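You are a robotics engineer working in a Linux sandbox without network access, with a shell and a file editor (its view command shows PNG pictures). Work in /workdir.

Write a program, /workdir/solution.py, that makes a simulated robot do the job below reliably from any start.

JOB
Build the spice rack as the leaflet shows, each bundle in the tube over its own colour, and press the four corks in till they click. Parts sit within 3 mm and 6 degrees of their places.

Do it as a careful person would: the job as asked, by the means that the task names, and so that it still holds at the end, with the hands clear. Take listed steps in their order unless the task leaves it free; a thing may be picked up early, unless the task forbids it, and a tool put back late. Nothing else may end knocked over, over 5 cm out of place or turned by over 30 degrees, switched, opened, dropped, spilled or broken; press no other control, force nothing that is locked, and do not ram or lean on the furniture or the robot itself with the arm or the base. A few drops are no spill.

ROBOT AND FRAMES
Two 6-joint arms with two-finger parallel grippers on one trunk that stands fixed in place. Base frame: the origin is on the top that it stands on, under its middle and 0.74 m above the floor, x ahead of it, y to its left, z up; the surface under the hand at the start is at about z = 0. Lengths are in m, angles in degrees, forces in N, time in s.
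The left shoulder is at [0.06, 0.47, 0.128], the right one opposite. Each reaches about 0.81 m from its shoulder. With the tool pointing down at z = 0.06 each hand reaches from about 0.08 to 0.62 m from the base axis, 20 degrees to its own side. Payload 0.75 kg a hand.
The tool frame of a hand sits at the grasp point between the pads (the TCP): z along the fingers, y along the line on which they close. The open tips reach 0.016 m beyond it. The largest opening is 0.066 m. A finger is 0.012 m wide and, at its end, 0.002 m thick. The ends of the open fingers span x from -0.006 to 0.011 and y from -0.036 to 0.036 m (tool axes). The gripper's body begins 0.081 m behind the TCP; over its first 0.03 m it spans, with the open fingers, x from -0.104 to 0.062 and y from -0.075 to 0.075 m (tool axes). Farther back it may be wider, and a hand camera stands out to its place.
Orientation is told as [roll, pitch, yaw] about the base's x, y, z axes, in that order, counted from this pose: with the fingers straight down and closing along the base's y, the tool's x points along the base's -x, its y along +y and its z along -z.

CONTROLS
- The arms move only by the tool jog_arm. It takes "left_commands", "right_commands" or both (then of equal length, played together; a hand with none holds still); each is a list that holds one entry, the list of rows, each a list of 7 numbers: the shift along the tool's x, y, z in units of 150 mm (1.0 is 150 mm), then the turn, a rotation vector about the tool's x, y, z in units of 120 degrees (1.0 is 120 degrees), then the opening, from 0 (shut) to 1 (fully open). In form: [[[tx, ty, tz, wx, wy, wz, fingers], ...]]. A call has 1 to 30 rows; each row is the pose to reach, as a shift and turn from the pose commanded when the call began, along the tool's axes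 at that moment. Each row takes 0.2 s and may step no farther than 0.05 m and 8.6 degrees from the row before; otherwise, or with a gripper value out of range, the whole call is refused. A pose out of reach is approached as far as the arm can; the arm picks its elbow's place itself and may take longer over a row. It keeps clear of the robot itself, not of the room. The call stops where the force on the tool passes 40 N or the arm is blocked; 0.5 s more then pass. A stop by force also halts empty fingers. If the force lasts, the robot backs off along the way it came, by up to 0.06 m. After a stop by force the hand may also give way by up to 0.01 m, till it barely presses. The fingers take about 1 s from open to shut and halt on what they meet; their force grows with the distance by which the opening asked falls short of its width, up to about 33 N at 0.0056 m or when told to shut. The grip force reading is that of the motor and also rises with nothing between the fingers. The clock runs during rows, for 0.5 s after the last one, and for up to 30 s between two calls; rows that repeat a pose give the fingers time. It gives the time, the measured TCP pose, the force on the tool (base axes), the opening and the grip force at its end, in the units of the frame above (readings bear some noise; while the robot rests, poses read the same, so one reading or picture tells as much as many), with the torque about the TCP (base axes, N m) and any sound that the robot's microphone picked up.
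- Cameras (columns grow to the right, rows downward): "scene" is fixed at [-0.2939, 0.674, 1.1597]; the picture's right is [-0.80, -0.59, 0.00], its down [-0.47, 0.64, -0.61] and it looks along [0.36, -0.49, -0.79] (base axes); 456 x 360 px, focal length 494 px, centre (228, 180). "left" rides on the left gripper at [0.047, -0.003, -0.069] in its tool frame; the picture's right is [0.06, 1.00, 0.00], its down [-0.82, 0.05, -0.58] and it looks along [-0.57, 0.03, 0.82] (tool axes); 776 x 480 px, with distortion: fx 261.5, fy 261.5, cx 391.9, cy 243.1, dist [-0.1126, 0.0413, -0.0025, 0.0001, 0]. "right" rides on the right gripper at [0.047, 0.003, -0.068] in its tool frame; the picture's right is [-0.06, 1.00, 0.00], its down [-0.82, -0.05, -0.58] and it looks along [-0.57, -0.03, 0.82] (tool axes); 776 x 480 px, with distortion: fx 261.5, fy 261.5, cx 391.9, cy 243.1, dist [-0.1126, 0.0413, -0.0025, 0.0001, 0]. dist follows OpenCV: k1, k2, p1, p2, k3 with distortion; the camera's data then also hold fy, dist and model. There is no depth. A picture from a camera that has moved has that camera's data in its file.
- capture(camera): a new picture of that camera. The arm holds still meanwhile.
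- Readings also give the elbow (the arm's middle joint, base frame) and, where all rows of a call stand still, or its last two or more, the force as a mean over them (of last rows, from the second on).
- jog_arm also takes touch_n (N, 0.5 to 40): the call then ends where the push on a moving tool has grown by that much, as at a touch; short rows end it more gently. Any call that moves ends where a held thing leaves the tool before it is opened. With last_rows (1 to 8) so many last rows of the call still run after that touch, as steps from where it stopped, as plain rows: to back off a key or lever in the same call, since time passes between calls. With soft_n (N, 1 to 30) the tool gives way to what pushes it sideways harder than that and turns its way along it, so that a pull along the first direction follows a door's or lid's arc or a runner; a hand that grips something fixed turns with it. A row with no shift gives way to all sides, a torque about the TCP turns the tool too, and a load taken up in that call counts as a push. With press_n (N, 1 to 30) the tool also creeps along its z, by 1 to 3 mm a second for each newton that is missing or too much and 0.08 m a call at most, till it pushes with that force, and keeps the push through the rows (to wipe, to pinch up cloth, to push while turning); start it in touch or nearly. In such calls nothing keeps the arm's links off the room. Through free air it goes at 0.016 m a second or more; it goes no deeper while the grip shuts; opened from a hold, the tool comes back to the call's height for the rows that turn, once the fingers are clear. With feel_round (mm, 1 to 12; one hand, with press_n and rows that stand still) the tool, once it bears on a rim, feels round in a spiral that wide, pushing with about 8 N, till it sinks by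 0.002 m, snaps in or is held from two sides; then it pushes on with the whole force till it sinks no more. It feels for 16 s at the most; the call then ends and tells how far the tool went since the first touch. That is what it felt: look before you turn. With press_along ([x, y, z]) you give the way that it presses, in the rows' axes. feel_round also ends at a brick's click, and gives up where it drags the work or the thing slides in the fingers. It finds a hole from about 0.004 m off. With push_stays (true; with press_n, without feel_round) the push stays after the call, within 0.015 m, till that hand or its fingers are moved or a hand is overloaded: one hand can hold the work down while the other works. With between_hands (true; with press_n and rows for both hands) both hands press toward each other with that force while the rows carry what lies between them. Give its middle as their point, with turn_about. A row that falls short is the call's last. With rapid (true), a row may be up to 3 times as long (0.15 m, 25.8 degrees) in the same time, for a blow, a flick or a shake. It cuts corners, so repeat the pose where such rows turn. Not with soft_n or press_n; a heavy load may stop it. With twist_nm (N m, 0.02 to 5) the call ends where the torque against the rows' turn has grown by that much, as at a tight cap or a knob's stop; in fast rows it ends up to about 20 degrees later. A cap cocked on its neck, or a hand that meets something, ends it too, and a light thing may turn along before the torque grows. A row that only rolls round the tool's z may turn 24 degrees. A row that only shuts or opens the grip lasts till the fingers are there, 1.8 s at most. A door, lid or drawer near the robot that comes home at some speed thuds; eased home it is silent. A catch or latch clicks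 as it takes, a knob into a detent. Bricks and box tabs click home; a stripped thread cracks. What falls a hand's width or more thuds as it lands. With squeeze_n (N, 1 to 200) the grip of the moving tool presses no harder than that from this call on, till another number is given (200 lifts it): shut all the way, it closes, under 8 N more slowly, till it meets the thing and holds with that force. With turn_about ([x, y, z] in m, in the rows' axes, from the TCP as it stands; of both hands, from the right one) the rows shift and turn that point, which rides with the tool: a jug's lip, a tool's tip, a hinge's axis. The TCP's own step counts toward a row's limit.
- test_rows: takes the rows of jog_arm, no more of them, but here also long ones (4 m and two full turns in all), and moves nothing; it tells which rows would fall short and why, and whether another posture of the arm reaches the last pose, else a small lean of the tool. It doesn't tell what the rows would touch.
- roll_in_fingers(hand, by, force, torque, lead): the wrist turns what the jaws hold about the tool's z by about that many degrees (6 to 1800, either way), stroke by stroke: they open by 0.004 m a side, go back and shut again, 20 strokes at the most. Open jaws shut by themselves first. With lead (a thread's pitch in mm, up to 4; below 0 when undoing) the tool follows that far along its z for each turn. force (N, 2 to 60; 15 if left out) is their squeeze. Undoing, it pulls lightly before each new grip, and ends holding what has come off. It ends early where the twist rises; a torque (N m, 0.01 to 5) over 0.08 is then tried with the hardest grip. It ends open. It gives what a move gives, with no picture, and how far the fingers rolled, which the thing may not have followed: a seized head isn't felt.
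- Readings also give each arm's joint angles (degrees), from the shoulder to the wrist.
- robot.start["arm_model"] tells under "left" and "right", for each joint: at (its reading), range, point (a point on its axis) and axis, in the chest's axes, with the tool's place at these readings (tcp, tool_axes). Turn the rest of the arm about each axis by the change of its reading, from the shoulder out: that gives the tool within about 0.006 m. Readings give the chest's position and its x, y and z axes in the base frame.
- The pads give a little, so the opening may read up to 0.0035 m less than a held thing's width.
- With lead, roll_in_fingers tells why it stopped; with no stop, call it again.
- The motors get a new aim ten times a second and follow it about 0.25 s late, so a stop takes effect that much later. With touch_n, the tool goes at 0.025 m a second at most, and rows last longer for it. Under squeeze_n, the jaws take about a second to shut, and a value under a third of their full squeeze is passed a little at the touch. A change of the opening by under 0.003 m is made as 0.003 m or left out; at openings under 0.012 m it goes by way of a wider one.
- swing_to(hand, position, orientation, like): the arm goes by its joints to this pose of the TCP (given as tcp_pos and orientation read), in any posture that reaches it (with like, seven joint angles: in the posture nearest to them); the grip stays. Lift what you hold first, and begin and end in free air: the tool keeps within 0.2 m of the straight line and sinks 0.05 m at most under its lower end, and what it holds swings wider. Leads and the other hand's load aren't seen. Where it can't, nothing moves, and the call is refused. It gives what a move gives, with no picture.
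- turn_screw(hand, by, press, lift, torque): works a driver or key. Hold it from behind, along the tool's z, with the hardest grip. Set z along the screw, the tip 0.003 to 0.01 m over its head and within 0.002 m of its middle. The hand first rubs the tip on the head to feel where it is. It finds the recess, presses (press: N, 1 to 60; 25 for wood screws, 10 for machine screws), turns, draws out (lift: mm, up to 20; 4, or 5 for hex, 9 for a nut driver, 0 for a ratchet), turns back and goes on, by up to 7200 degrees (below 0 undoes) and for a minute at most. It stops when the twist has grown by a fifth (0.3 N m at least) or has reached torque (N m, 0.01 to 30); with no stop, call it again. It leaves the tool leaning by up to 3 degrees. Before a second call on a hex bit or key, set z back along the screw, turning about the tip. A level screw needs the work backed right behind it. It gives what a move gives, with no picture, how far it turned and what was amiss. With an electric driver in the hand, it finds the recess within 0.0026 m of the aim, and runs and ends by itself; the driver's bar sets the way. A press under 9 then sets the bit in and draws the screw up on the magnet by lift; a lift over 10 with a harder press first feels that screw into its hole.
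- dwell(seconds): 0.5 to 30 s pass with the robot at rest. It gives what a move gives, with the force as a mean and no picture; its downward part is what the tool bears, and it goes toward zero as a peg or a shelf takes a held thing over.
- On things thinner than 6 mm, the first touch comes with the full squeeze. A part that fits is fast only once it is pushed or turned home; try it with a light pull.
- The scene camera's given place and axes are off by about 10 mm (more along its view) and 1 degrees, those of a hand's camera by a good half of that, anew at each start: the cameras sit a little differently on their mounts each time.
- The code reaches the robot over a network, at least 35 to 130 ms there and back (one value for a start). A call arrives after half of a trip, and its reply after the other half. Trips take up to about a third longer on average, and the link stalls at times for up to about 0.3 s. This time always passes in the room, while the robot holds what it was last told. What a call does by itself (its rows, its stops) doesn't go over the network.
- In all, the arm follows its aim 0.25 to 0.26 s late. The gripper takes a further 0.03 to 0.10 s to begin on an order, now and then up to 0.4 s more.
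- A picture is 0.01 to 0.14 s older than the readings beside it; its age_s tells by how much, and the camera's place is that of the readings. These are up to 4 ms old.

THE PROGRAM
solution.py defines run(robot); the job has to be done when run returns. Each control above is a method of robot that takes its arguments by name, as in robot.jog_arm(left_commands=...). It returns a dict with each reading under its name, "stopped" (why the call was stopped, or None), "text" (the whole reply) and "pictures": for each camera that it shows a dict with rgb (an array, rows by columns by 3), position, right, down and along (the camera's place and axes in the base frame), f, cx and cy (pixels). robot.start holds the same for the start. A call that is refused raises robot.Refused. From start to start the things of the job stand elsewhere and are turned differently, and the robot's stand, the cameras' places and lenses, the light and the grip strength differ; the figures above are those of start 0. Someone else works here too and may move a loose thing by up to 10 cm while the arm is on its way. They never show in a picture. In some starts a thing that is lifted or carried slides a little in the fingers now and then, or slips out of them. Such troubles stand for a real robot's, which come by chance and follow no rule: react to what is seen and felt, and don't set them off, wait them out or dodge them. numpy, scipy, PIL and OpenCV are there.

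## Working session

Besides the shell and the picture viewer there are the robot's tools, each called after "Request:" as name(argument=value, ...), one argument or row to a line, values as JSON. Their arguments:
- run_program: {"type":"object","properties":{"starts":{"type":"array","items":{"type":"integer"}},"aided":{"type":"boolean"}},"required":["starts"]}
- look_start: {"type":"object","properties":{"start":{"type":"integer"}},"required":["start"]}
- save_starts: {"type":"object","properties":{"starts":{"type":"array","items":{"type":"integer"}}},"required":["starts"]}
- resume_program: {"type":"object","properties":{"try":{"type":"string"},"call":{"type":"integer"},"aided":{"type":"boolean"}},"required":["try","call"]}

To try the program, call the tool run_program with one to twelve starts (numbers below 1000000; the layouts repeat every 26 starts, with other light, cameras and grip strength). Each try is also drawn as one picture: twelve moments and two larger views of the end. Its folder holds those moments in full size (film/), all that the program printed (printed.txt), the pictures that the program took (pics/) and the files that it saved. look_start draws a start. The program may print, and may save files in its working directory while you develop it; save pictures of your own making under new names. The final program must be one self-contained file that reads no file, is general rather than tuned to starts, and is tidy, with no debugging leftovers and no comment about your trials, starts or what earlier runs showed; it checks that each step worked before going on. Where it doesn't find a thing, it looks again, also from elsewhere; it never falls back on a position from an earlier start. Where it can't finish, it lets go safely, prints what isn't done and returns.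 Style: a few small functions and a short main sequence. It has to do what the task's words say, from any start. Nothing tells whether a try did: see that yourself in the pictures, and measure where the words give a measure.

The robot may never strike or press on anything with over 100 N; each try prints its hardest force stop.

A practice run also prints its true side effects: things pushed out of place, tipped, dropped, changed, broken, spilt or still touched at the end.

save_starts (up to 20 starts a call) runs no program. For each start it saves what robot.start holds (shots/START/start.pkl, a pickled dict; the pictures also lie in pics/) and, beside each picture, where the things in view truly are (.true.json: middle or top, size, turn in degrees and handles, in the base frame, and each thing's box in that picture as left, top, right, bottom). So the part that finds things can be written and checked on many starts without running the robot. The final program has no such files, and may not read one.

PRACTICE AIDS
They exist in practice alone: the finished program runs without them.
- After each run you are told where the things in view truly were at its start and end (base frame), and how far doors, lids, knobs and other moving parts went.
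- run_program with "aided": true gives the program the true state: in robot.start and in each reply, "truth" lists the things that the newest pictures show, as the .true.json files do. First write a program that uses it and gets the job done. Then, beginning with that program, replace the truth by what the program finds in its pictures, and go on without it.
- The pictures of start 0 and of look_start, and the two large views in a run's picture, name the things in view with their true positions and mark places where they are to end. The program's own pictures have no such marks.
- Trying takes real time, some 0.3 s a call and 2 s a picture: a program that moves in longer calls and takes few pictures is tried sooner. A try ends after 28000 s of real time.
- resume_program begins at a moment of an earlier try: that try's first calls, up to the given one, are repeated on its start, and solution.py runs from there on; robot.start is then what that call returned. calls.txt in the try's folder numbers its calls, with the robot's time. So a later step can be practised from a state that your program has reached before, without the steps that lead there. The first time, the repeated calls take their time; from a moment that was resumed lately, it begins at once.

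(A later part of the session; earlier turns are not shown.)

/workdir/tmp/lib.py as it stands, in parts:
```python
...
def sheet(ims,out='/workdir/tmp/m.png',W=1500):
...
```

```bash
cd /workdir && python - <<'E'
import sys
sys.argv=['x']
exec(open('/workdir/tmp/lib.py').read())
from PIL import Image
ims=[]
for r,ns in (('106',[188,223,224,225,226,262,263]),('101',[149,184,219,272,307]),('108',[187,228,246,265,266])):
    for n in ns:
        ims.append(np.array(Image.open(f'/workdir/runs/055_start{r}/fit{n}.jpg')))
        print(r,[l.split('] ',1)[1][:60] for l in open(f'/workdir/runs/055_start{r}/log.txt') if f'fit#{n} ' in l])
import re
for r,call in (('106',620),('106',985),('101',1115)):
    l=[l for l in open(f'/workdir/runs/055_start{r}/log.txt') if l.startswith(f'[{call}|') and 'cork' in l and 'fit#' in l][-1]
    ims.append(np.array(Image.open(f"/workdir/runs/055_start{r}/fit{re.search(r'fit#(\d+)',l)[1]}.jpg")))
sheet(ims)
E
```

```text
106 ['  fit#188 cork 0.41 d [1.5 1.3 0. ] [ 0.  -0.  -0.1]  sd [0.']
106 ['  fit#223 cork 0.25 d [ 1.6  0.4 -0. ] [-0.  0. -0.]  sd [0.']
106 ['  fit#224 cork 0.51 d [-0.6  0.3  0. ] [ 0.  -0.  -0.8]  sd ']
106 ['  fit#225 cork 0.28 d [-1.   1.3 -0. ] [ 0.  -0.   0.2]  sd ']
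106 ['  fit#226 cork 0.40 d [-0.6  0.2  0. ] [ 0.  -0.  -0.1]  sd ']
106 ['  fit#262 cork 0.12 d [-2.5  0.1  0. ] [ 0.   0.  -0.2]  sd ']
106 ['  fit#263 cork 0.36 d [-2.8 -3.7  0. ] [-0.  -0.  -0.1]  sd ']
101 ['  fit#149 cork 0.33 d [-1.1 -1.1 -0. ] [ 0.  -0.  -0.1]  sd ']
101 ['  fit#184 cork 0.28 d [ 0.8  0.7 -0. ] [-0. -0.  0.]  sd [0.']
101 ['  fit#219 cork 0.24 d [ 1.1 -1.8 -0. ] [ 0. -0.  0.]  sd [0.']
101 ['  fit#272 cork 0.43 d [ 0.6 -2.1 -0. ] [-0.  0. -0.]  sd [0.']
101 ['  fit#307 cork 0.22 d [0.9 1.2 0. ] [ 0.  0. -0.]  sd [0.1 0']
108 ['  fit#187 cork 0.31 d [-0.8 -1.  -0. ] [ 0. -0. -0.]  sd [0.']
108 ['  fit#228 cork 0.18 d [ 3.8  0.4 -0. ] [-0.  -0.  -0.1]  sd ']
108 ['  fit#246 cork 0.49 d [ 0.1 -0.5 -0. ] [-0.  0. -0.]  sd [0.']
108 ['  fit#265 cork 0.11 d [-1.9  0.2  0. ] [ 0.   0.  -0.1]  sd ']
108 ['  fit#266 cork 0.25 d [ 1.7  1.2 -0. ] [-0.   0.   0.2]  sd ']
```

View /workdir/tmp/m.png

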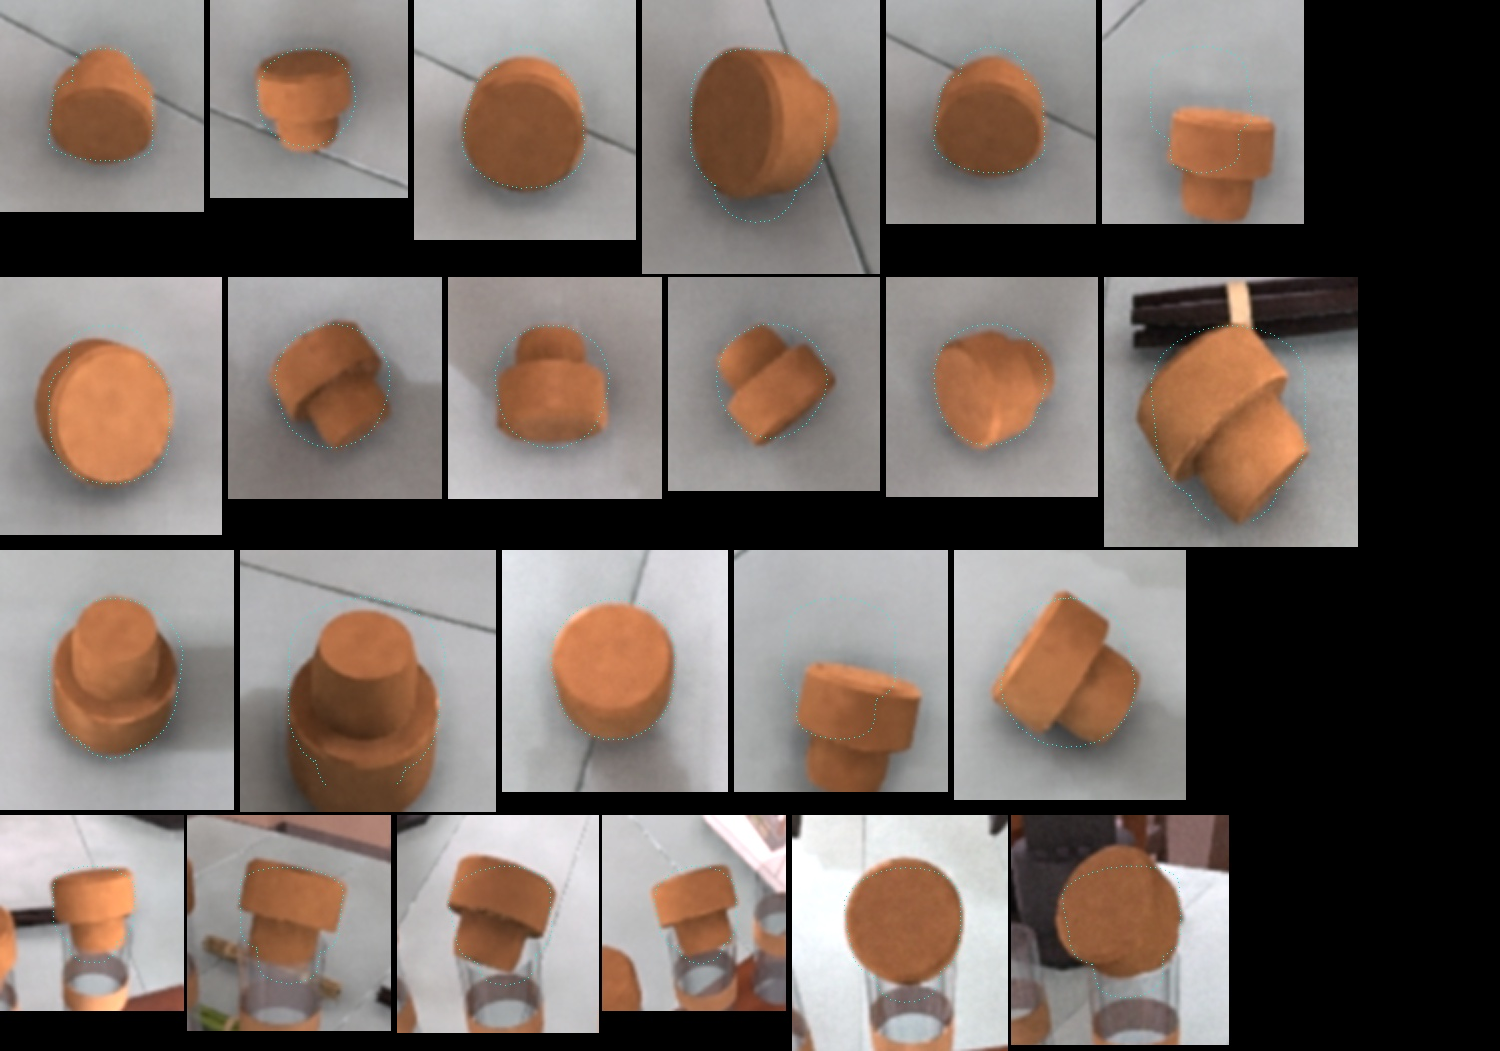

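```bash
cd /workdir && cat tmp/sv2.py; grep -n "^def lying" -A6 src/b_shapes.py; grep -n "class Kind" -B3 -A16 src/b_shapes.py; grep -n "^KIT" -A3 src/b_shapes.py; grep -n "^Sure" -B3 -A1 src/b_shapes.py
```

```text
import sys
__name__='x'
exec(open('/workdir/tmp/sv.py').read())
for run in sys.argv[1:]:
  for i,(a,b) in enumerate(surveys(run)[:3 if run>'049' else 1]):
    w=load_world(run,b); views=views_of(run,a,b,w,i==0); old=[p for p in w.parts if not p.home]
    w.parts=[p for p in w.parts if p.home]
    miss=take_stock(w,views[:10 if i==0 else 11]); n=1
    if miss and len(views)>11: miss=take_stock(w,views); n=2
    new=[p for p in w.parts if not p.home]
    d=lambda A,B:[(p.kind.name,tuple(int(x) for x in p.middle[:2]*1000),round(float(p.pose[2,2]),1)) for p in A if not any(p.kind is o.kind and norm(p.middle-o.middle)<.008 and abs(p.pose[2,2]-o.pose[2,2])<.2 for o in B)]
    print(run,i,n,len(views),[k.name for k in miss],'gone',d(old,new),'new',d(new,old),flush=True)
48:def lying(anchor, height, tipped=90):
49-    return pose(rot(Y * tipped * DEG), np.array([-anchor, 0, height]) * MM)
50-
51-
52-def holes(socket, post, z):
53-    return [disc(socket, z, x) for x in SOCKETS] + [disc(post, z, x) for x in POST_HOLES]
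54-
34-# look: painted pieces, the foremost first; rests: the ways it may lie on the table; holds: the
35-# points to take it by; width: across the fingers; reversible: either end may lead.
36-@dataclass(eq=False)
37:class Kind:
38-    name: str
39-    look: list
40-    hull: Hull
41-    rests: list
42-    sure: Sure
43-    holds: list = ()
44-    width: float = 0
45-    reversible: bool = False
46-
47-
48-def lying(anchor, height, tipped=90):
49-    return pose(rot(Y * tipped * DEG), np.array([-anchor, 0, height]) * MM)
50-
51-
52-def holes(socket, post, z):
53-    return [disc(socket, z, x) for x in SOCKETS] + [disc(post, z, x) for x in POST_HOLES]
83:KIT = [(RAIL, 1), (POST, 2), (CORK, 4), *((kind, 1) for kind in BUNDLES.values()), (TUBE, 4)]
84-
85-FINGER = Hull([np.vstack([rect((-6, 6), (0, 2), 16), rect((-38, 38), (0, 26), -50)]),
86-               box((-35, 35), (0, 26), (-76, -50))], 7)
28-
29-# What counts as seeing a part: the least match of its colours from above, and the least fit of
30-# its outline from afar, from nearby and in its seat.
31:Sure = namedtuple("Sure", "match afar nearby seated", defaults=[0])
32-
```

```bash
cd /workdir && cat tmp/sv.py | head -40
```

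```text
exec(open('/workdir/tmp/lib.py').read())
import re,os
def surveys(run):
    L=open(f'/workdir/runs/{run}/log.txt').read()
    starts=[int(m) for m in re.findall(r'\[(\d+)\|\d+\] survey',L)]
    ends=sorted(int(f.split('_')[-2]) for f in glob.glob(f'/workdir/runs/{run}/state_*_survey.pkl'))
    return list(zip(starts,ends))
def views_of(run,a,b,w,first):
    tags=sorted((f.split('/p')[-1][:-4] for f in glob.glob(f'/workdir/runs/{run}/p*_*.pkl')),key=lambda t:int(t.split('_')[0]))
    if first:
        for arm in w.arms: arm.table_colour=None
        w.unseen=[(UNSEEN,np.eye(4))]
    views=[]
    for t in tags:
        if a<int(t.split('_')[0])<=b:
            for arm in w.arms:
                arm.width=.066; arm.read=min(arm.postures(pose(DOWN,(0.25,np.sign(arm.shoulder[1])*.4,.25))),key=lambda q:abs(q[3]))
            v=pic_view(w,run,t); v.tag=t; views.append(v)
    return views
if __name__=='__main__':
    run=sys.argv[1]; out=[]
    for i,(a,b) in enumerate(surveys(run)[:3 if run>'049' else 1]):
        w=load_world(run,b); views=views_of(run,a,b,w,i==0); true=[p for p in w.parts]
        fixed=[p for p in w.parts if p.home]
        views=[v.behind([p.body for p in fixed if p.kind is not LEAFLET]) for v in views]
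        chart=Map(views,0.012,*TABLE_CORNERS)
        for stage in (0,1):
            for kind,count in KIT:
                k=replace(kind,sure=Sure(0.06,0,0))
                for match,guess in chart.candidates(k,(12 if stage==0 else 5)*len(kind.rests)):
                    part=Part(kind,guess); near=nearest_views(views,part,2)
                    if not near: continue
                    same=[p for p in true if p.kind is kind and not p.home and norm((p.middle-part.middle)[:2])<0.012]
                    if stage==0 and not same: continue
                    f=fit(near,kind.look,guess,ON_TABLE,shift(part.middle)); part.pose=f.pose
                    if stage==0 or all(part.clear_of(o) for o in true): out.append((run,i,stage,kind.name,match,f.score,tuple((part.middle*1000).round()),round(guess[2,2],1),id(same[0]) if same else 0))
            for p in true:
                if not p.home: chart.erase(p)
    pickle.dump(out,open(f'/workdir/tmp/sv_{run}.pkl','wb'))
```

```bash
cd /workdir && ls && wc -l src/*.py && cat src/f_survey.py
```

```text
build.py
dbg
dev
lg.sh
lw.sh
pics
res.py
runs
shots
solution.py
src
start0
tmp
  143 src/a_geom.py
  115 src/b_shapes.py
  231 src/c_vision.py
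  232 src/d_arm.py
  104 src/e_world.py
  201 src/f_survey.py
  165 src/g_plan.py
  404 src/h_work.py
   93 src/i_job.py
 1688 total


# ---------------------------------------------------------------- calibrating and finding

Sighting = namedtuple("Sighting", "view part found")
ERROR_SPREAD = np.repeat([0.02, 0.06, 0.006, 0.01], 3)
TABLE_CORNERS = (0.03, -0.62), (0.7, 0.62)
LOOSELY, ON_TABLE = (20, 20, 20, 4, 4, 4), (6, 6, 0.3, 0.1, 0.1, 4)
WIDE_SPANS = (12, 8, 6, 4, 3, 2, 2)
SURVEY = [(0.2, 0.12), (0.37, 0.12), (0.48, 0.32), (0.34, 0.35), (0.2, 0.38)]
SURVEY_MORE = [(0.14, 0.22), (0.28, 0.0), (0.42, 0.02), (0.42, 0.22), (0.5, 0.45), (0.33, 0.52)]


def adjust(world):
    """Fits both arms' errors and the sighted parts' places to all sightings. Gives the misfits."""
    parts = list(dict.fromkeys(sighting.part for sighting in world.sightings))
    floor = np.diag([2e-4] * 3 + [1e-3] * 3) ** 2
    weights = [inv(np.linalg.cholesky(4 * sighting.found.cover + floor)) for sighting in world.sightings]

    def unpack(values):
        places = [shift(part.pose[:3, 3]) @ flat(*step) @ pose(part.pose[:3, :3])
                  for part, step in zip(parts, values[24:].reshape(-1, 3))]
        return dict(zip(world.arms, values[:24].reshape(2, 12))), dict(zip(parts, places))

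    def misfits(values):
        errors, places = unpack(values)
        rows = [values[:24] / np.tile(ERROR_SPREAD, 2), values[24:]]
        for (view, part, found), weight in zip(world.sightings, weights):
            expected = view.camera @ inv(view.arm.camera(view.read, errors[view.arm])) @ places[part]
            rows.append(weight @ np.r_[(expected - found.pose)[:3, 3], rotvec(expected @ inv(found.pose))])
        return np.concatenate(rows)

    start = np.r_[world.arms[0].errors, world.arms[1].errors, np.zeros(3 * len(parts))]
    best = least_squares(misfits, start, x_scale=1e-3, loss="soft_l1", f_scale=2, ftol=1e-3, max_nfev=15)
    errors, places = unpack(best.x)
    for arm in world.arms:
        arm.errors = errors[arm]
    for part in parts:
        part.pose = places[part]
    return abs(best.fun[len(start):]).reshape(-1, 6).max(1)


def sight(view, part):
    """Fits the part in this one picture, beginning where the present calibration expects it."""
    guess = view.camera @ inv(view.arm.camera(view.read)) @ part.pose
    return Sighting(view, part, fit([view], part.kind.look, guess, LOOSELY, spans=(3, 2, 2)))


def spot_foot(view, guess=None):
    """The foot, if this picture shows it. Its holes repeat, so a fit near the guess goes first."""
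    def merit(found):
        return found.score - (0 if guess is None else 5 * norm((found.pose - guess)[:3, 3]))

    fits = [fit([view], FOOT.look, guess, LOOSELY, spans=spans)
            for spans in (WIDE_SPANS, WIDE_SPANS[3:]) if guess is not None]
    if all(found.score < 0.8 for found in fits):
        corners = TABLE_CORNERS if guess is None else (guess[:3, 3] - 0.22, guess[:3, 3] + 0.22)
        fits += [fit([view], FOOT.look, where, LOOSELY, spans=WIDE_SPANS)
                 for _, where in Map([view], 0.033, *corners).candidates(FOOT, 2)]
    return max((found for found in fits if found.score > FOOT.sure.afar), key=merit, default=None)


def tour(world, spots):
    """Pictures from each hand over these spots of its side of the table."""
    for arm in world.arms:
        world.park(arm.partner)
        arm.open_to(WIDE_OPEN)
        for x, y in spots:
            tools = [pose(DOWN, (x, y * np.sign(arm.shoulder[1]), z)) for z in (0.22, 0.27, 0.31)]
            if world.reach(arm, world.postures(arm, tools)):
                yield world.view(arm)


def find_foot(world, guess=None):
    for view in tour(world, [(0.26, 0.02), *SURVEY]):
        if found := spot_foot(view.behind([part.body for part in world.built.values()]), guess):
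            return flat(*found.pose[:2, 3], bearing(found.pose[:, 0]))
    raise Trouble("the foot is nowhere to be seen")


def follow_foot(world):
    """Looks whether the foot was moved; what stands on it has then gone with it."""
    change, skin = find_foot(world, world.foot.pose) @ inv(world.foot.pose), skin_of([world.foot.body])
    if norm(move(change, skin) - skin, axis=1).max() > 0.004:
        for part in (world.foot, *world.built.values()):
            part.pose = change @ part.pose


def orbit(world, arm, count):
    """Sights the foot from postures as unlike as can be, refining the calibration with each."""
    def apart(q, others):
        return min(norm((q - other) * (1, 2, 1, 0.5, 1, 0.3)) for other in others)

    world.park(arm.partner)
    top, used = move(world.foot.pose, Z * 0.033), []
    left = list(world.postures(arm, [
        looking(arm, top, azimuth * DEG, slant * DEG, distance, roll) for azimuth in range(0, 360, 30)
        for slant, distance in ((15, 0.22), (35, 0.2), (45, 0.26), (55, 0.2)) for roll in (0, np.pi)]))
    for _ in range(min(len(left), count + 5)):
        left.sort(key=lambda q: (apart(q, used) if used else -apart(q, [arm.q])) * CHANCE.uniform(0.9, 1.1))
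        if len(used) < count and world.reach(arm, [left.pop()]):
            view = world.view(arm)
            if found := spot_foot(view, world.foot.pose):
                world.sightings.append(Sighting(view, world.foot, found))
                used.append(arm.q)
                if (misfits := adjust(world)).max() > 6 and len(misfits) > 1:
                    del world.sightings[misfits.argmax()]
                    adjust(world)


def calibrate(world):
    """Calibrates both arms on the foot; all over again if the sightings disagree."""
    for _ in range(4):
        world.sightings = []
        for arm in world.arms:
            arm.errors = np.zeros(12)
        world.foot = Part(FOOT, find_foot(world), True)
        for arm, count in zip(world.arms * 2, (9, 9, 1)):
            orbit(world, arm, count)
        world.sightings = [sight(view, part) for view, part, _ in world.sightings]
        scores = [[found.score for view, _, found in world.sightings if view.arm is arm]
                  for arm in world.arms]
        if all(len(some) >= 6 and min(some) > 0.55 for some in scores) and np.median(adjust(world)) < 4:
            world.parts = [world.foot]
            return
    raise Trouble("the arms could not be calibrated")


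def nearest_views(views, part, count):
    skin = skin_of([part.body])
    worth = {view: view.sees(skin).mean() / norm(view.eye - part.middle) ** 2 for view in views}
    return [view for view in sorted(views, key=worth.get, reverse=True)[:count] if worth[view] > 2]


def find(chart, views, kind, count, known, strictness):
    """Up to count parts of this kind, the clearest first, that keep clear of the known ones.

    Where the colours match poorly, as under a sheen, the outline has to fit well."""
    likely, found = [], []
    for match, guess in chart.candidates(kind, (2 * count + 3) * len(kind.rests), strictness):
        part = Part(kind, guess)
        if near := nearest_views(views, part, 2):
            part.pose, score, _ = fit(near, kind.look, guess, ON_TABLE, shift(part.middle))
            merit = score + (0.2 * (guess[2, 2] > 0.9) if len(kind.rests) > 1 else 2 * match)
            if score > (kind.sure.afar if match > kind.sure.match else max(kind.sure.afar, 0.42)):
                likely.append((merit, part))
    for _, part in sorted(likely, key=lambda item: -item[0]):
        if len(found) < count and all(part.clear_of(other) for other in known + found):
            found.append(part)
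            chart.erase(part.body)
    return found


def find_leaflet(chart, views):
    fits = [fit(views, LEAFLET.look, guess, (15, 15, 1, 0.1, 2, 3), spans=WIDE_SPANS)
            for _, guess in chart.candidates(LEAFLET_EDGE, 6) if guess[0, 0] > 0.7]
    best = max(fits, key=lambda found: found.score, default=None)
    return [Part(LEAFLET, best.pose, True)] if best and best.score > LEAFLET.sure.afar else []


def take_stock(world, views):
    """Notes where these views show the loose parts. Gives the kinds of which one is missing."""
    fixed = [part for part in world.parts if part.home]
    views = [view.behind([part.body for part in fixed if part.kind is not LEAFLET]) for view in views]
    chart = Map(views, 0.012, *TABLE_CORNERS)
    for body in world.fixed:
        chart.erase(body)
    world.parts = fixed if any(part.kind is LEAFLET for part in fixed) else fixed + find_leaflet(chart, views)

    def lacking(kind, count):
        return count - sum(part.kind is kind and not part.doubted for part in world.parts)

    for strictness, (kind, count) in itertools.product((1, 0.4), KIT):
        if lacking(kind, count):
            world.parts += find(chart, views, kind, lacking(kind, count), world.parts, strictness)
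    return [kind for kind, count in [*KIT, (LEAFLET, 1)] if lacking(kind, count)]


def survey(world):
    """Looks the table over, from more spots if a part is missing.

    A built-in part that is in doubt counts as lost from its seat if it turns up on the table."""
    views, world.close_ups = world.close_ups, []
    for spots in (SURVEY, SURVEY_MORE):
        views += tour(world, spots)
        if not (missing := take_stock(world, views)):
            break
    for seat, part in list(world.built.items()):
        if part.doubted and part.kind not in missing:
            world.parts.remove(world.built.pop(seat))
        elif part.doubted:
            print(f"The {part.kind.name} is not on the table, so it is taken to be in its seat.")
        part.doubted = False
    if any(part.kind is LEAFLET for part in world.parts):
        world.unseen = []
    if world.strip is None:
        across = skin_of([part.body for part in world.parts])[:, 1]
        world.strip = across.min() - 0.04, across.max() + 0.04
    for arm in world.arms:
        if colours := [view.table_colour for view in views if view.arm is arm]:
            arm.table_colour = np.median(colours, 0)
```

```bash
cd /workdir && cat src/i_job.py && cat tmp/sv.py tmp/sv2.py
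```

```text
# ---------------------------------------------------------------- the job

MOST_SETBACKS = 12


def bundle_order(world):
    """The bundles in the order of the colours that the foot's labels show."""
    colours = []
    for label in LABELS:
        inner = (label + 3 * label.mean(0)) / 4
        spots = [(view, move(found.pose, inner)) for view, _, found in world.sightings]
        colours.append(np.median([colour_measures(remap(view.rgb, view.pixel(points)[None]))[0, :, :2]
                                  for view, points in spots if view.sees(points).all()], (0, 1)))
    unlikeness = [[norm(colour - paint.mean[:2]) for paint in SPICES.values()] for colour in colours]
    return [list(BUNDLES.values())[i] for i in linear_sum_assignment(unlikeness)[1]]


def leaflet_steps(world):
    """The seats, step by step. The tubes go in from the far end, so that none is in the next one's way."""
    tubes = [part.middle for part in world.parts if part.kind is TUBE]
    arm = min(world.arms, key=lambda arm: sum(norm(arm.shoulder - tube) for tube in tubes))
    far_first = sorted(SOCKETS, key=lambda x: -norm(move(world.foot.pose, X * x * MM) - arm.shoulder))
    return [[Seat(POST, x, 13, 13, (33,)) for x in POST_HOLES],
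            [Seat(RAIL, 0, 93, 93, (113,))],
            *([Seat(TUBE, x, 13, 13, (108, 33))] for x in far_first),
            [Seat(kind, x, 70, 16, (173,)) for kind, x in zip(bundle_order(world), SOCKETS)],
            [Seat(CORK, x, 163, 161, (173,)) for x in SOCKETS]]


def clear_site(world, steps):
    """Lays aside what the hands could hardly take once the rack stands."""
    site = copy.copy(world)
    site.parts = [part for part in world.parts if part.home] + [Part(SITE, world.foot.pose)]
    seats = {seat.kind: seat for step in steps[2:] for seat in step}
    for part in world.parts:
        if part.kind in seats and not part.home and norm(part.middle - world.foot.middle) < 0.25:
            easiest = cheapest(pick_options(site, part, anywhere(part.kind)))
            if not easiest or easiest.cost > EASY:
                if plan := plan_shifting(world, part, seats[part.kind]):
                    transfer(world, plan)


def unfilled(world, seats):
    return [seat for seat in seats if (seat.kind, seat.x) not in world.built]


def build(world, steps):
    for step in steps:
        while seats := unfilled(world, step):
            transfer(world, plan_next(world, seats))
    for x in SOCKETS:
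        if not world.built[CORK, x].clicked:
            press(world, world.built[CORK, x])


def recover(world):
    """Frees the hands and looks everything over again."""
    if not free_hands(world):
        raise Trouble("there is nowhere to put a part down")
    follow_foot(world)
    for (kind, x), part in list(world.built.items()):
        if kind is CORK and part.doubted:
            uncork(world, x)
    survey(world)


def work(world, steps):
    """Builds the rack, going on after each setback from how things then stand."""
    for world.setbacks in range(MOST_SETBACKS + 1):
        try:
            if world.setbacks:
                recover(world)
            clear_site(world, steps)
            return build(world, steps)
        except Trouble as trouble:
            print(f"Setback: {trouble}.")
    missing = [seat.kind.name for step in steps for seat in unfilled(world, step)]
    missing += ["a cork's click" for part in world.built.values() if part.kind is CORK and not part.clicked]
    raise Trouble("the rack still lacks " + ", ".join(missing))


def run(robot):
    world = World(robot)
    try:
        calibrate(world)
        survey(world)
        work(world, leaflet_steps(world))
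        print("The rack is built and all four corks have clicked.")
    except Trouble as trouble:
        print(f"Not done: {trouble}.")
    free_hands(world)
exec(open('/workdir/tmp/lib.py').read())
import re,os
def surveys(run):
    L=open(f'/workdir/runs/{run}/log.txt').read()
    starts=[int(m) for m in re.findall(r'\[(\d+)\|\d+\] survey',L)]
    ends=sorted(int(f.split('_')[-2]) for f in glob.glob(f'/workdir/runs/{run}/state_*_survey.pkl'))
    return list(zip(starts,ends))
def views_of(run,a,b,w,first):
    tags=sorted((f.split('/p')[-1][:-4] for f in glob.glob(f'/workdir/runs/{run}/p*_*.pkl')),key=lambda t:int(t.split('_')[0]))
    if first:
        for arm in w.arms: arm.table_colour=None
        w.unseen=[(UNSEEN,np.eye(4))]
    views=[]
    for t in tags:
        if a<int(t.split('_')[0])<=b:
            for arm in w.arms:
                arm.width=.066; arm.read=min(arm.postures(pose(DOWN,(0.25,np.sign(arm.shoulder[1])*.4,.25))),key=lambda q:abs(q[3]))
            v=pic_view(w,run,t); v.tag=t; views.append(v)
    return views
if __name__=='__main__':
    run=sys.argv[1]; out=[]
    for i,(a,b) in enumerate(surveys(run)[:3 if run>'049' else 1]):
        w=load_world(run,b); views=views_of(run,a,b,w,i==0); true=[p for p in w.parts]
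        fixed=[p for p in w.parts if p.home]
        views=[v.behind([p.body for p in fixed if p.kind is not LEAFLET]) for v in views]
        chart=Map(views,0.012,*TABLE_CORNERS)
        for stage in (0,1):
            for kind,count in KIT:
                k=replace(kind,sure=Sure(0.06,0,0))
                for match,guess in chart.candidates(k,(12 if stage==0 else 5)*len(kind.rests)):
                    part=Part(kind,guess); near=nearest_views(views,part,2)
                    if not near: continue
                    same=[p for p in true if p.kind is kind and not p.home and norm((p.middle-part.middle)[:2])<0.012]
                    if stage==0 and not same: continue
                    f=fit(near,kind.look,guess,ON_TABLE,shift(part.middle)); part.pose=f.pose
                    if stage==0 or all(part.clear_of(o) for o in true): out.append((run,i,stage,kind.name,match,f.score,tuple((part.middle*1000).round()),round(guess[2,2],1),id(same[0]) if same else 0))
            for p in true:
                if not p.home: chart.erase(p)
    pickle.dump(out,open(f'/workdir/tmp/sv_{run}.pkl','wb'))
import sys
__name__='x'
exec(open('/workdir/tmp/sv.py').read())
for run in sys.argv[1:]:
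  for i,(a,b) in enumerate(surveys(run)[:3 if run>'049' else 1]):
    w=load_world(run,b); views=views_of(run,a,b,w,i==0); old=[p for p in w.parts if not p.home]
    w.parts=[p for p in w.parts if p.home]
    miss=take_stock(w,views[:10 if i==0 else 11]); n=1
    if miss and len(views)>11: miss=take_stock(w,views); n=2
    new=[p for p in w.parts if not p.home]
    d=lambda A,B:[(p.kind.name,tuple(int(x) for x in p.middle[:2]*1000),round(float(p.pose[2,2]),1)) for p in A if not any(p.kind is o.kind and norm(p.middle-o.middle)<.008 and abs(p.pose[2,2]-o.pose[2,2])<.2 for o in B)]
    print(run,i,n,len(views),[k.name for k in miss],'gone',d(old,new),'new',d(new,old),flush=True)
```

```bash
cd /workdir && cat src/c_vision.py src/b_shapes.py
```

```text
# ---------------------------------------------------------------- seeing

def remap(image, pixels):
    pixels = pixels.astype(np.float32)
    return cv2.remap(image, pixels[..., 0], pixels[..., 1], cv2.INTER_LINEAR,
                     borderMode=cv2.BORDER_REPLICATE)


class View:
    """A hand camera's picture, the camera's pose, and the planes of what blocks its sight."""

    def __init__(self, picture, camera, blocks, table_colour=None):
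        self.camera, self.eye, self.blocks = camera, camera[:3, 3], blocks
        self.focal = np.array([picture["f"], picture["fy"]])
        self.centre, self.lens = np.array([picture["cx"], picture["cy"]]), picture["dist"]
        self.rgb = cv2.GaussianBlur(picture["rgb"].astype(np.float32), (0, 0), 0.7) + 6
        self.table_colour = self.commonest() if table_colour is None else table_colour
        self.rgb *= 130 / self.table_colour

    def commonest(self):
        """The table's colour: the commonest among the bright spots where the table is."""
        spots = np.mgrid[0.08:0.55:0.01, -0.5:0.5:0.01, 0:1].reshape(3, -1).T
        spots = spots[self.sees(spots)]
        colours = remap(self.rgb, self.pixel(spots)[None])[0] if len(spots) > 20 else self.rgb.reshape(-1, 3)
        colours = colours[colours[:, 1] > np.percentile(colours[:, 1], 30)]
        redness = colours[:, 0] / colours[:, 1]
        return np.median(colours[redness < np.percentile(redness, 20) + 0.03], 0)

    def behind(self, bodies):
        """The same view, with these bodies in its way too."""
        view = copy.copy(self)
        view.blocks = np.concatenate([self.blocks, *(planes_of([body]) for body in bodies)])
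        return view

    def pixel(self, points):
        local = (points - self.eye) @ self.camera[:3, :3]
        x, y = (local[..., i] / np.maximum(local[..., 2], 1e-3) for i in (0, 1))
        k1, k2, p1, p2, _ = self.lens
        r = np.minimum(x * x + y * y, 4)
        scale = 1 + r * (k1 + r * k2)
        return np.stack([x * scale + 2 * p1 * x * y + p2 * (r + 2 * x * x),
                         y * scale + 2 * p2 * x * y + p1 * (r + 2 * y * y)], -1) * self.focal + self.centre

    def sees(self, points):
        inside = (abs(self.pixel(points) - self.centre) < self.centre - 12).all(1)
        return inside & in_sight(self.eye, points, self.blocks)

    def contour(self, piece):
        """Points along a convex piece's silhouette, their pixels and outward normals."""
        local = (piece - self.eye) @ self.camera[:3, :3]
        depth = np.maximum(local[:, 2:], 0.012)
        flatly = local[:, :2] / depth
        order = cv2.convexHull(flatly.astype(np.float32), returnPoints=False)[:, 0]
        order = np.r_[order, order[0]]
        run = np.r_[0, np.cumsum(norm(np.diff(flatly[order], axis=0), axis=1))]
        count = int(np.clip(run[-1] * self.focal[0] / 2.5, 8, 500))
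        at = np.interp((np.arange(count) + 0.5) * run[-1] / count, run, np.arange(len(run)))
        a, b, share = order[at.astype(int)], order[at.astype(int) + 1], (at % 1)[:, None]
        wa, wb = (1 - share) / depth[a], share / depth[b]
        points = (piece[a] * wa + piece[b] * wb) / (wa + wb)
        pixels = self.pixel(points)
        along = self.pixel(points + 1e-3 * (piece[b] - piece[a])) - pixels
        return points, pixels, unit(along[:, ::-1] * (1, -1))

    def outline(self, look, where):
        """The visible edges of a part at this pose, piece by piece."""
        def free(mask, pixels):
            return remap(mask, pixels[None])[0] < 128

        cover, edges = np.zeros(self.rgb.shape[:2], np.uint8), []
        for paint, pieces in look:
            contours, before = [self.contour(move(where, piece)) for piece in pieces], cover.copy()
            for _, pixels, _ in contours:
                cv2.fillPoly(cover, [np.clip(pixels * 8, -1e5, 1e5).astype(np.int32)], 255, shift=3)
            for points, pixels, normals in contours:
                ok = free(cover, pixels + 2 * normals) & free(before, pixels - 2 * normals)
                ok &= self.sees(points)
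                if ok.sum() > 2:
                    edges.append((paint, points[ok], pixels[ok], normals[ok]))
        return edges

    def strength(self, paint, pixels, normals, offsets, scale):
        """How well the paint's edge shows at these offsets along the normals. scale: pixels per mm."""
        def colour(extra):
            return remap(self.rgb, pixels[:, None] + (offsets + extra)[..., None] * normals[:, None])

        step = colour(-1) - colour(1)
        if paint.edge == HAZY:
            beside, outer, inner, within = (colour(mm * scale).mean(2) for mm in (1.2, -0.7, -3.3, -5.2))
            lines = np.minimum(beside, within) - (outer + inner) / 2
            haze = (step * np.clip((115 - colour(1.5)) / 60, -1, 1)).mean(2)
            return uniform_filter1d(4.5 * np.clip(lines, -3, 6) + 3 * np.clip(haze, -3, 8), 11, axis=0)
        if paint.edge == OWN:
            inner, outer = (likeness(colour_logs(colour(extra)), paint) for extra in (-2.5, 2.5))
            return uniform_filter1d(norm(step, axis=2) * np.clip(3 * (inner - outer), 0, 1), 3, axis=0)
        return uniform_filter1d(norm(step, axis=2) if paint.edge is None else step @ paint.edge, 3, axis=0)

    def edges(self, look, where, span):
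        """Rows of: outline point, its pixel shift per metre, offset to the edge found, weight."""
        rows, offsets = [np.zeros((0, 8))], np.arange(-span, span + 0.1, 0.5)
        for paint, points, pixels, normals in self.outline(look, where):
            nudged = self.pixel(points[:, None] + 1e-5 * np.eye(3)) - pixels[:, None]
            slope = (nudged * normals[:, None]).sum(2) / 1e-5
            strength = self.strength(paint, pixels, normals, offsets, norm(slope, axis=1)[:, None] * MM)
            best = (strength * np.exp(-0.5 * (offsets / span) ** 2)).argmax(1).clip(1, len(offsets) - 2)
            a, b, c = (strength[np.arange(len(best)), best + i] for i in (-1, 0, 1))
            offset = offsets[best] + 0.25 * np.clip((a - c) / np.minimum(a - 2 * b + c, -1e-6), -2, 2)
            rows.append(np.c_[points, slope, offset, np.clip(b / 12 - 0.3, 0, 1)])
        return np.vstack(rows)


def in_frame(camera, points):
    local = move(inv(camera), points)
    return (abs(local[:, :2]) < local[:, 2:] * (1.3, 0.85)).all(1)


def in_sight(eye, points, planes):
    """Which of the points no convex piece hides from the eye."""
    start, end = heights(planes, eye[None]), heights(planes, points)
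    near = ~((start > 0) & (end > 0)).any(1).all(1) & (start > 0).any((1, 2))
    start, end = start[near], end[near]
    crossing = start / np.where(start == end, 1e-9, start - end)
    enter = np.where(start > 0, np.where(end > 0, 2, crossing), 0).max(1)
    leave = np.where((start <= 0) & (end > 0), crossing, 1).min(1)
    return (enter >= leave).all(0)


Fit = namedtuple("Fit", "pose score cover")


def fit(views, look, guess, spread, frame=None, spans=(6, 4, 3, 2, 2)):
    """Moves the guess till its outline lies on the pictures' edges.

    spread: the expected error in mm and degrees, along and about the axes of the frame.
    The score is the share of the outline that found its edge."""
    frame = shift(guess[:3, 3]) if frame is None else frame
    prior = np.diag(1 / (np.array(spread) * np.repeat([MM, DEG], 3)) ** 2)
    error = np.zeros(6)
    for span in spans:
        where = frame @ twist(error) @ inv(frame) @ guess
        rows = np.vstack([view.edges(look, where, span) for view in views])
        slope = rows[:, 3:6] @ frame[:3, :3]
        slope = np.c_[slope, np.cross(move(inv(frame), rows[:, :3]) - error[:3], slope)]
        wanted = rows[:, 6] + slope @ error
        for tolerance in np.geomspace(span, max(span / 5, 0.4), 6):
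            weight = rows[:, 7] / (1 + ((wanted - slope @ error) / tolerance) ** 2) ** 2
            stiffness = slope.T @ (slope * weight[:, None]) + prior
            error = np.linalg.solve(stiffness, slope.T @ (weight * wanted))
    score = (rows[:, 7] * (abs(wanted - slope @ error) < 0.9)).sum() / max(len(rows), 30)
    return Fit(frame @ twist(error) @ inv(frame) @ guess, score, inv(stiffness))


CELL = 0.002


class Map:
    """The views' colours laid out on a level plane, seen from above."""

    def __init__(self, views, height, low, high):
        self.low = np.array(low[:2])
        xs, ys = (np.arange(a, b, CELL) for a, b in zip(low[:2], high[:2]))
        spots = np.stack(np.meshgrid(xs, ys, [height]), -1)[:, :, 0]
        total, weights = 0, 1e-12
        for view in views:
            coarse = spots[::3, ::3]
            seen = view.sees(coarse.reshape(-1, 3)).reshape(coarse.shape[:2])
            seen = seen.repeat(3, 0).repeat(3, 1)[:len(ys), :len(xs)]
            ray = view.eye - spots
            weight = seen * (ray[..., 2] / norm(ray, axis=2)) ** 12 / ray[..., 2] ** 2
            total = total + weight[..., None] * remap(colour_measures(view.rgb), view.pixel(spots))
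            weights = weights + weight
        self.colours, self.seen = total / weights[..., None], (weights > 1e-3).astype(np.float32)

    def erase(self, body):
        corners = (skin_of([body])[:, :2] - self.low) / CELL
        cv2.fillConvexPoly(self.seen, cv2.convexHull(corners.round().astype(np.int32)), 0)

    def matches(self, look, rest):
        """For each cell the best match of the part's top view, and the turn that gives it."""
        painted = [None if paint.mean is None else likeness(self.colours, paint) * self.seen
                   for paint, _ in look]
        radius = max(norm(move(rest, piece)[:, :2], axis=1).max() for _, pieces in look for piece in pieces)
        size, best, turns = int(radius / CELL) + 5, np.full(self.seen.shape, -1.0), np.zeros(self.seen.shape)
        for yaw in np.arange(0, 2 * np.pi, max(3 * DEG, 0.005 / radius)):
            cover, scores = np.zeros((2 * size + 1,) * 2, np.uint8), []
            for (paint, pieces), image in zip(look, painted):
                inside = top_view(paint, [move(flat(0, 0, yaw) @ rest, piece) for piece in pieces], size)
                inside, cover = inside & ~cover, cover | inside
                if image is not None:
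                    rim = cv2.dilate(inside, np.ones((5, 5))) & ~inside
                    stencil = inside / inside.sum() - rim / rim.sum()
                    scores.append(cv2.filter2D(image, -1, stencil, borderType=cv2.BORDER_CONSTANT))
            score = np.maximum(scores, 0).prod(0) ** (1 / len(scores))
            turns[score > best], best = yaw, np.maximum(best, score)
        return best, turns

    def candidates(self, kind, count, strictness=1):
        """Likely poses of a part on the table, the best first."""
        found = []
        for rest in kind.rests:
            best, turns = self.matches(kind.look, rest)
            peaks = best == cv2.dilate(best, np.ones((11, 11)))
            rows, columns = np.nonzero(peaks & (best > kind.sure.match * strictness))
            found += [(best[r, c], flat(*(self.low + CELL * np.array([c, r])), turns[r, c]) @ rest)
                      for r, c in zip(rows, columns)]
        return sorted(found, key=lambda item: -item[0])[:count]


def colour_logs(rgb):
    return np.log(rgb / 130) @ np.array([[1, 0, 1 / 3], [-1, -1, 1 / 3], [0, 1, 1 / 3]], np.float32)


def colour_measures(rgb):
    logs = colour_logs(rgb)
    return np.dstack([logs, cv2.morphologyEx(logs[..., 2], cv2.MORPH_BLACKHAT, np.ones((5, 5)))])


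def likeness(colours, paint):
    count = colours.shape[-1]
    unlikeness = (((colours - paint.mean[:count]) / paint.spread[:count]) ** 2).sum(-1)
    return (1 / (1 + unlikeness ** 2)).astype(np.float32)


def top_view(paint, pieces, size):
    mask = np.zeros((2 * size + 1,) * 2, np.uint8)
    for piece in pieces:
        corners = ((piece[:, :2] / CELL + size) * 8).astype(np.int32)
        cv2.fillConvexPoly(mask, cv2.convexHull(corners), 1, shift=3)
    return mask & ~cv2.erode(mask, np.ones((3, 3)), iterations=2) if paint.edge == HAZY else mask


# ---------------------------------------------------------------- what the parts look like

# A paint is a colour relative to the table top's, as log red/green, log blue/green, log
# brightness and thin-line darkness, and the change of colour to expect on entering its edge.
Paint = namedtuple("Paint", "mean spread edge")
DARKER, REDDER, YELLOWER, HAZY, OWN = (-0.6, -0.6, -0.6), (1.4, -1.4, 0), (0.6, 0.6, -1.2), "hazy", "own"
BASALT = Paint((0.15, 0.10, -0.8, 0), (0.09, 0.07, 0.7, 9), None)
PIT = Paint((0.15, 0.08, -2.5, 0), (0.4, 0.4, 1.1, 9), DARKER)
LABEL = Paint((0.3, -0.6, -0.4, 0), (0.9, 0.45, 1.0, 9), None)
BORE = Paint(None, None, DARKER)
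WOOD = Paint((0.70, -0.45, -1.0, 0), (0.2, 0.35, 0.8, 9), REDDER)
CORK_TAN = Paint((0.50, -0.44, -0.5, 0), (0.11, 0.17, 0.6, 9), REDDER)
BAND_TAN = Paint((0.39, -0.29, -0.3, 0), (0.12, 0.17, 0.6, 9), REDDER)
GLASS = Paint((0.03, 0.0, -0.2, 0.07), (0.08, 0.07, 0.7, 0.055), HAZY)
PAPER = Paint((0.15, 0.01, 0.25, 0), (0.08, 0.08, 0.45, 9), None)
BARE = Paint((0, 0, -0.1, 0), (0.06, 0.07, 0.7, 9), None)
SPICES = {
    "vanilla": Paint((0.33, -0.03, -1.7, 0), (0.2, 0.2, 0.8, 9), DARKER),
    "cinnamon": Paint((0.73, -0.52, -1.0, 0), (0.25, 0.4, 0.9, 9), REDDER),
    "lemongrass": Paint((-0.07, -0.78, -0.7, 0), (0.17, 0.42, 0.9, 9), YELLOWER),
    "vetiver": Paint((0.28, -0.34, -0.35, 0), (0.09, 0.15, 0.8, 9), YELLOWER),
}

SOCKETS, POST_HOLES = (-69, -23, 23, 69), (-110, 110)
LABELS = [rect((x - 17, x + 17), (-39, -25), 33) for x in SOCKETS]

# What counts as seeing a part: the least match of its colours from above, and the least fit of
# its outline from afar, from nearby and in its seat.
Sure = namedtuple("Sure", "match afar nearby seated", defaults=[0])


# look: painted pieces, the foremost first; rests: the ways it may lie on the table; holds: the
# points to take it by; width: across the fingers; reversible: either end may lead.
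@dataclass(eq=False)
class Kind:
    name: str
    look: list
    hull: Hull
    rests: list
    sure: Sure
    holds: list = ()
    width: float = 0
    reversible: bool = False


def lying(anchor, height, tipped=90):
    return pose(rot(Y * tipped * DEG), np.array([-anchor, 0, height]) * MM)


def holes(socket, post, z):
    return [disc(socket, z, x) for x in SOCKETS] + [disc(post, z, x) for x in POST_HOLES]


FOOT = Kind("foot", [(PIT, holes(13.4, 7.2, 33)), (LABEL, LABELS),
                     (BASALT, [box((-130, 130), (-42, 42), (3, 33))])],
            Hull([box((-130, 130), (-42, 42), (0, 33))]), [np.eye(4)], Sure(0.15, 0.65, 0.45))
BOARD = np.vstack([rect((0, 1), (-210, 210), 5), rect((149, 150), (-210, 210), 266)])
LEAFLET = Kind("leaflet", [(PAPER, [BOARD])],
               Hull([np.vstack([rect((-6, 190), (-213, 213), 0), rect((145, 160), (-213, 213), 270)])]),
               [np.eye(4)], Sure(0.15, 0.5, 0.5))
LEAFLET_EDGE = replace(LEAFLET, look=[(PAPER, [rect((0, 16), (-210, 210), 0)]),
                                      (BARE, [rect((-20, -2), (-210, 210), 0)])])
RAIL = Kind("rail", [(BORE, holes(13.7, 7.5, 15)), (WOOD, [box((-130, 130), (-23, 23), (0, 15))])],
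            Hull([box((-130, 130), (-23, 23), (0, 15))]), [np.eye(4)], Sure(0.42, 0.5, 0.35, 0.45),
            [(x, 0, 7.5) for x in (0, -7, 7)], 46 * MM, True)
POST = Kind("post", [(WOOD, [rod(10.4, 20, 80), rod(6.9, 0, 100)])],
            Hull([rod(10.5, 20, 80, 12), rod(7, 0, 100, 12)]), [lying(50, 10.5)], Sure(0.42, 0.5, 0.3, 0.58),
            [(0, 0, 62), (0, 0, 69)], 21 * MM, True)
TUBE = Kind("tube", [(BAND_TAN, [rod(13.3, 128, 140)]), (GLASS, [rod(13, 2, 160)])],
            Hull([rod(13, 0, 160, 12)]), [lying(134, 13)], Sure(0.21, 0.05, 0.17, 0.22),
            [(0, 0, 118), (0, 0, 146)], 26 * MM)
CORK = Kind("cork", [(CORK_TAN, [rod(14.4, 12, 25.5), np.vstack([disc(9, 0), disc(10.2, 12)])])],
            Hull([rod(14.5, 12, 26, 12), rod(10, 0, 12, 12)]),
            [np.eye(4), lying(19, 14.5), lying(19, 9.5, 70), lying(0, 26, 180)], Sure(0.5, 0.35, 0.52, 0.35),
            [(0, 0, 21)], 29 * MM)
BUNDLES = {name: Kind(name + " bundle", [(paint, [rod(7, 0, 136)])], Hull([rod(8, 0, 136, 12)]),
                      [lying(68, 8)], Sure(0.35, 0.2, 0.2), [(0, 0, 122)], 16 * MM, True)
           for name, paint in SPICES.items()}
SITE = Kind("rack", [], Hull([box((-130, 130), (-23, 23), (0, 108)), box((-84, 84), (-15, 15), (0, 187))]),
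            [], None)
KIT = [(RAIL, 1), (POST, 2), (CORK, 4), *((kind, 1) for kind in BUNDLES.values()), (TUBE, 4)]

FINGER = Hull([np.vstack([rect((-6, 6), (0, 2), 16), rect((-38, 38), (0, 26), -50)]),
               box((-35, 35), (0, 26), (-76, -50))], 7)
HAND = Hull([box((-38, 32), (-77, 77), (-103, -73)), box((30, 64), (-18, 18), (-120, -62)),
             box((-110, -30), (-27, 27), (-135, -86)), rod(38, -235, -100, 8)], 18)
FOREARM = Hull([rod(38, -30, 270, 8)], 35)
ARM_BASE = Hull([rod(114, -128, -56, 12), rod(72, -70, 114, 12)], 50)
TRUNK = Hull([rod(55, 0, 70, 12), rod(35, 70, 900, 12)], 200)
UNSEEN = Hull([box((0, 900), (-900, 900), (0, 35)),
               np.vstack([rect((470, 900), (-400, 400), 0), rect((620, 900), (-400, 400), 270)])], 2000)
TABLE = Hull([box((-2000, 2000), (-2000, 2000), (-500, 0))], 4000)


class Part:
    def __init__(self, kind, where, home=False):
        self.kind, self.pose, self.home = kind, where, home
        self.clicked = self.doubted = False

    @property
    def body(self):
        return self.kind.hull, self.pose

    @property
    def middle(self):
        return move(self.pose, self.kind.hull.skin.mean(0))

    @property
    def upside_down(self):
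        return self.pose[2, 2] < -0.5

    def clear_of(self, other):
        return gap([self.body], planes_of([other.body])) > -0.005 and norm(self.middle - other.middle) > 0.012
```

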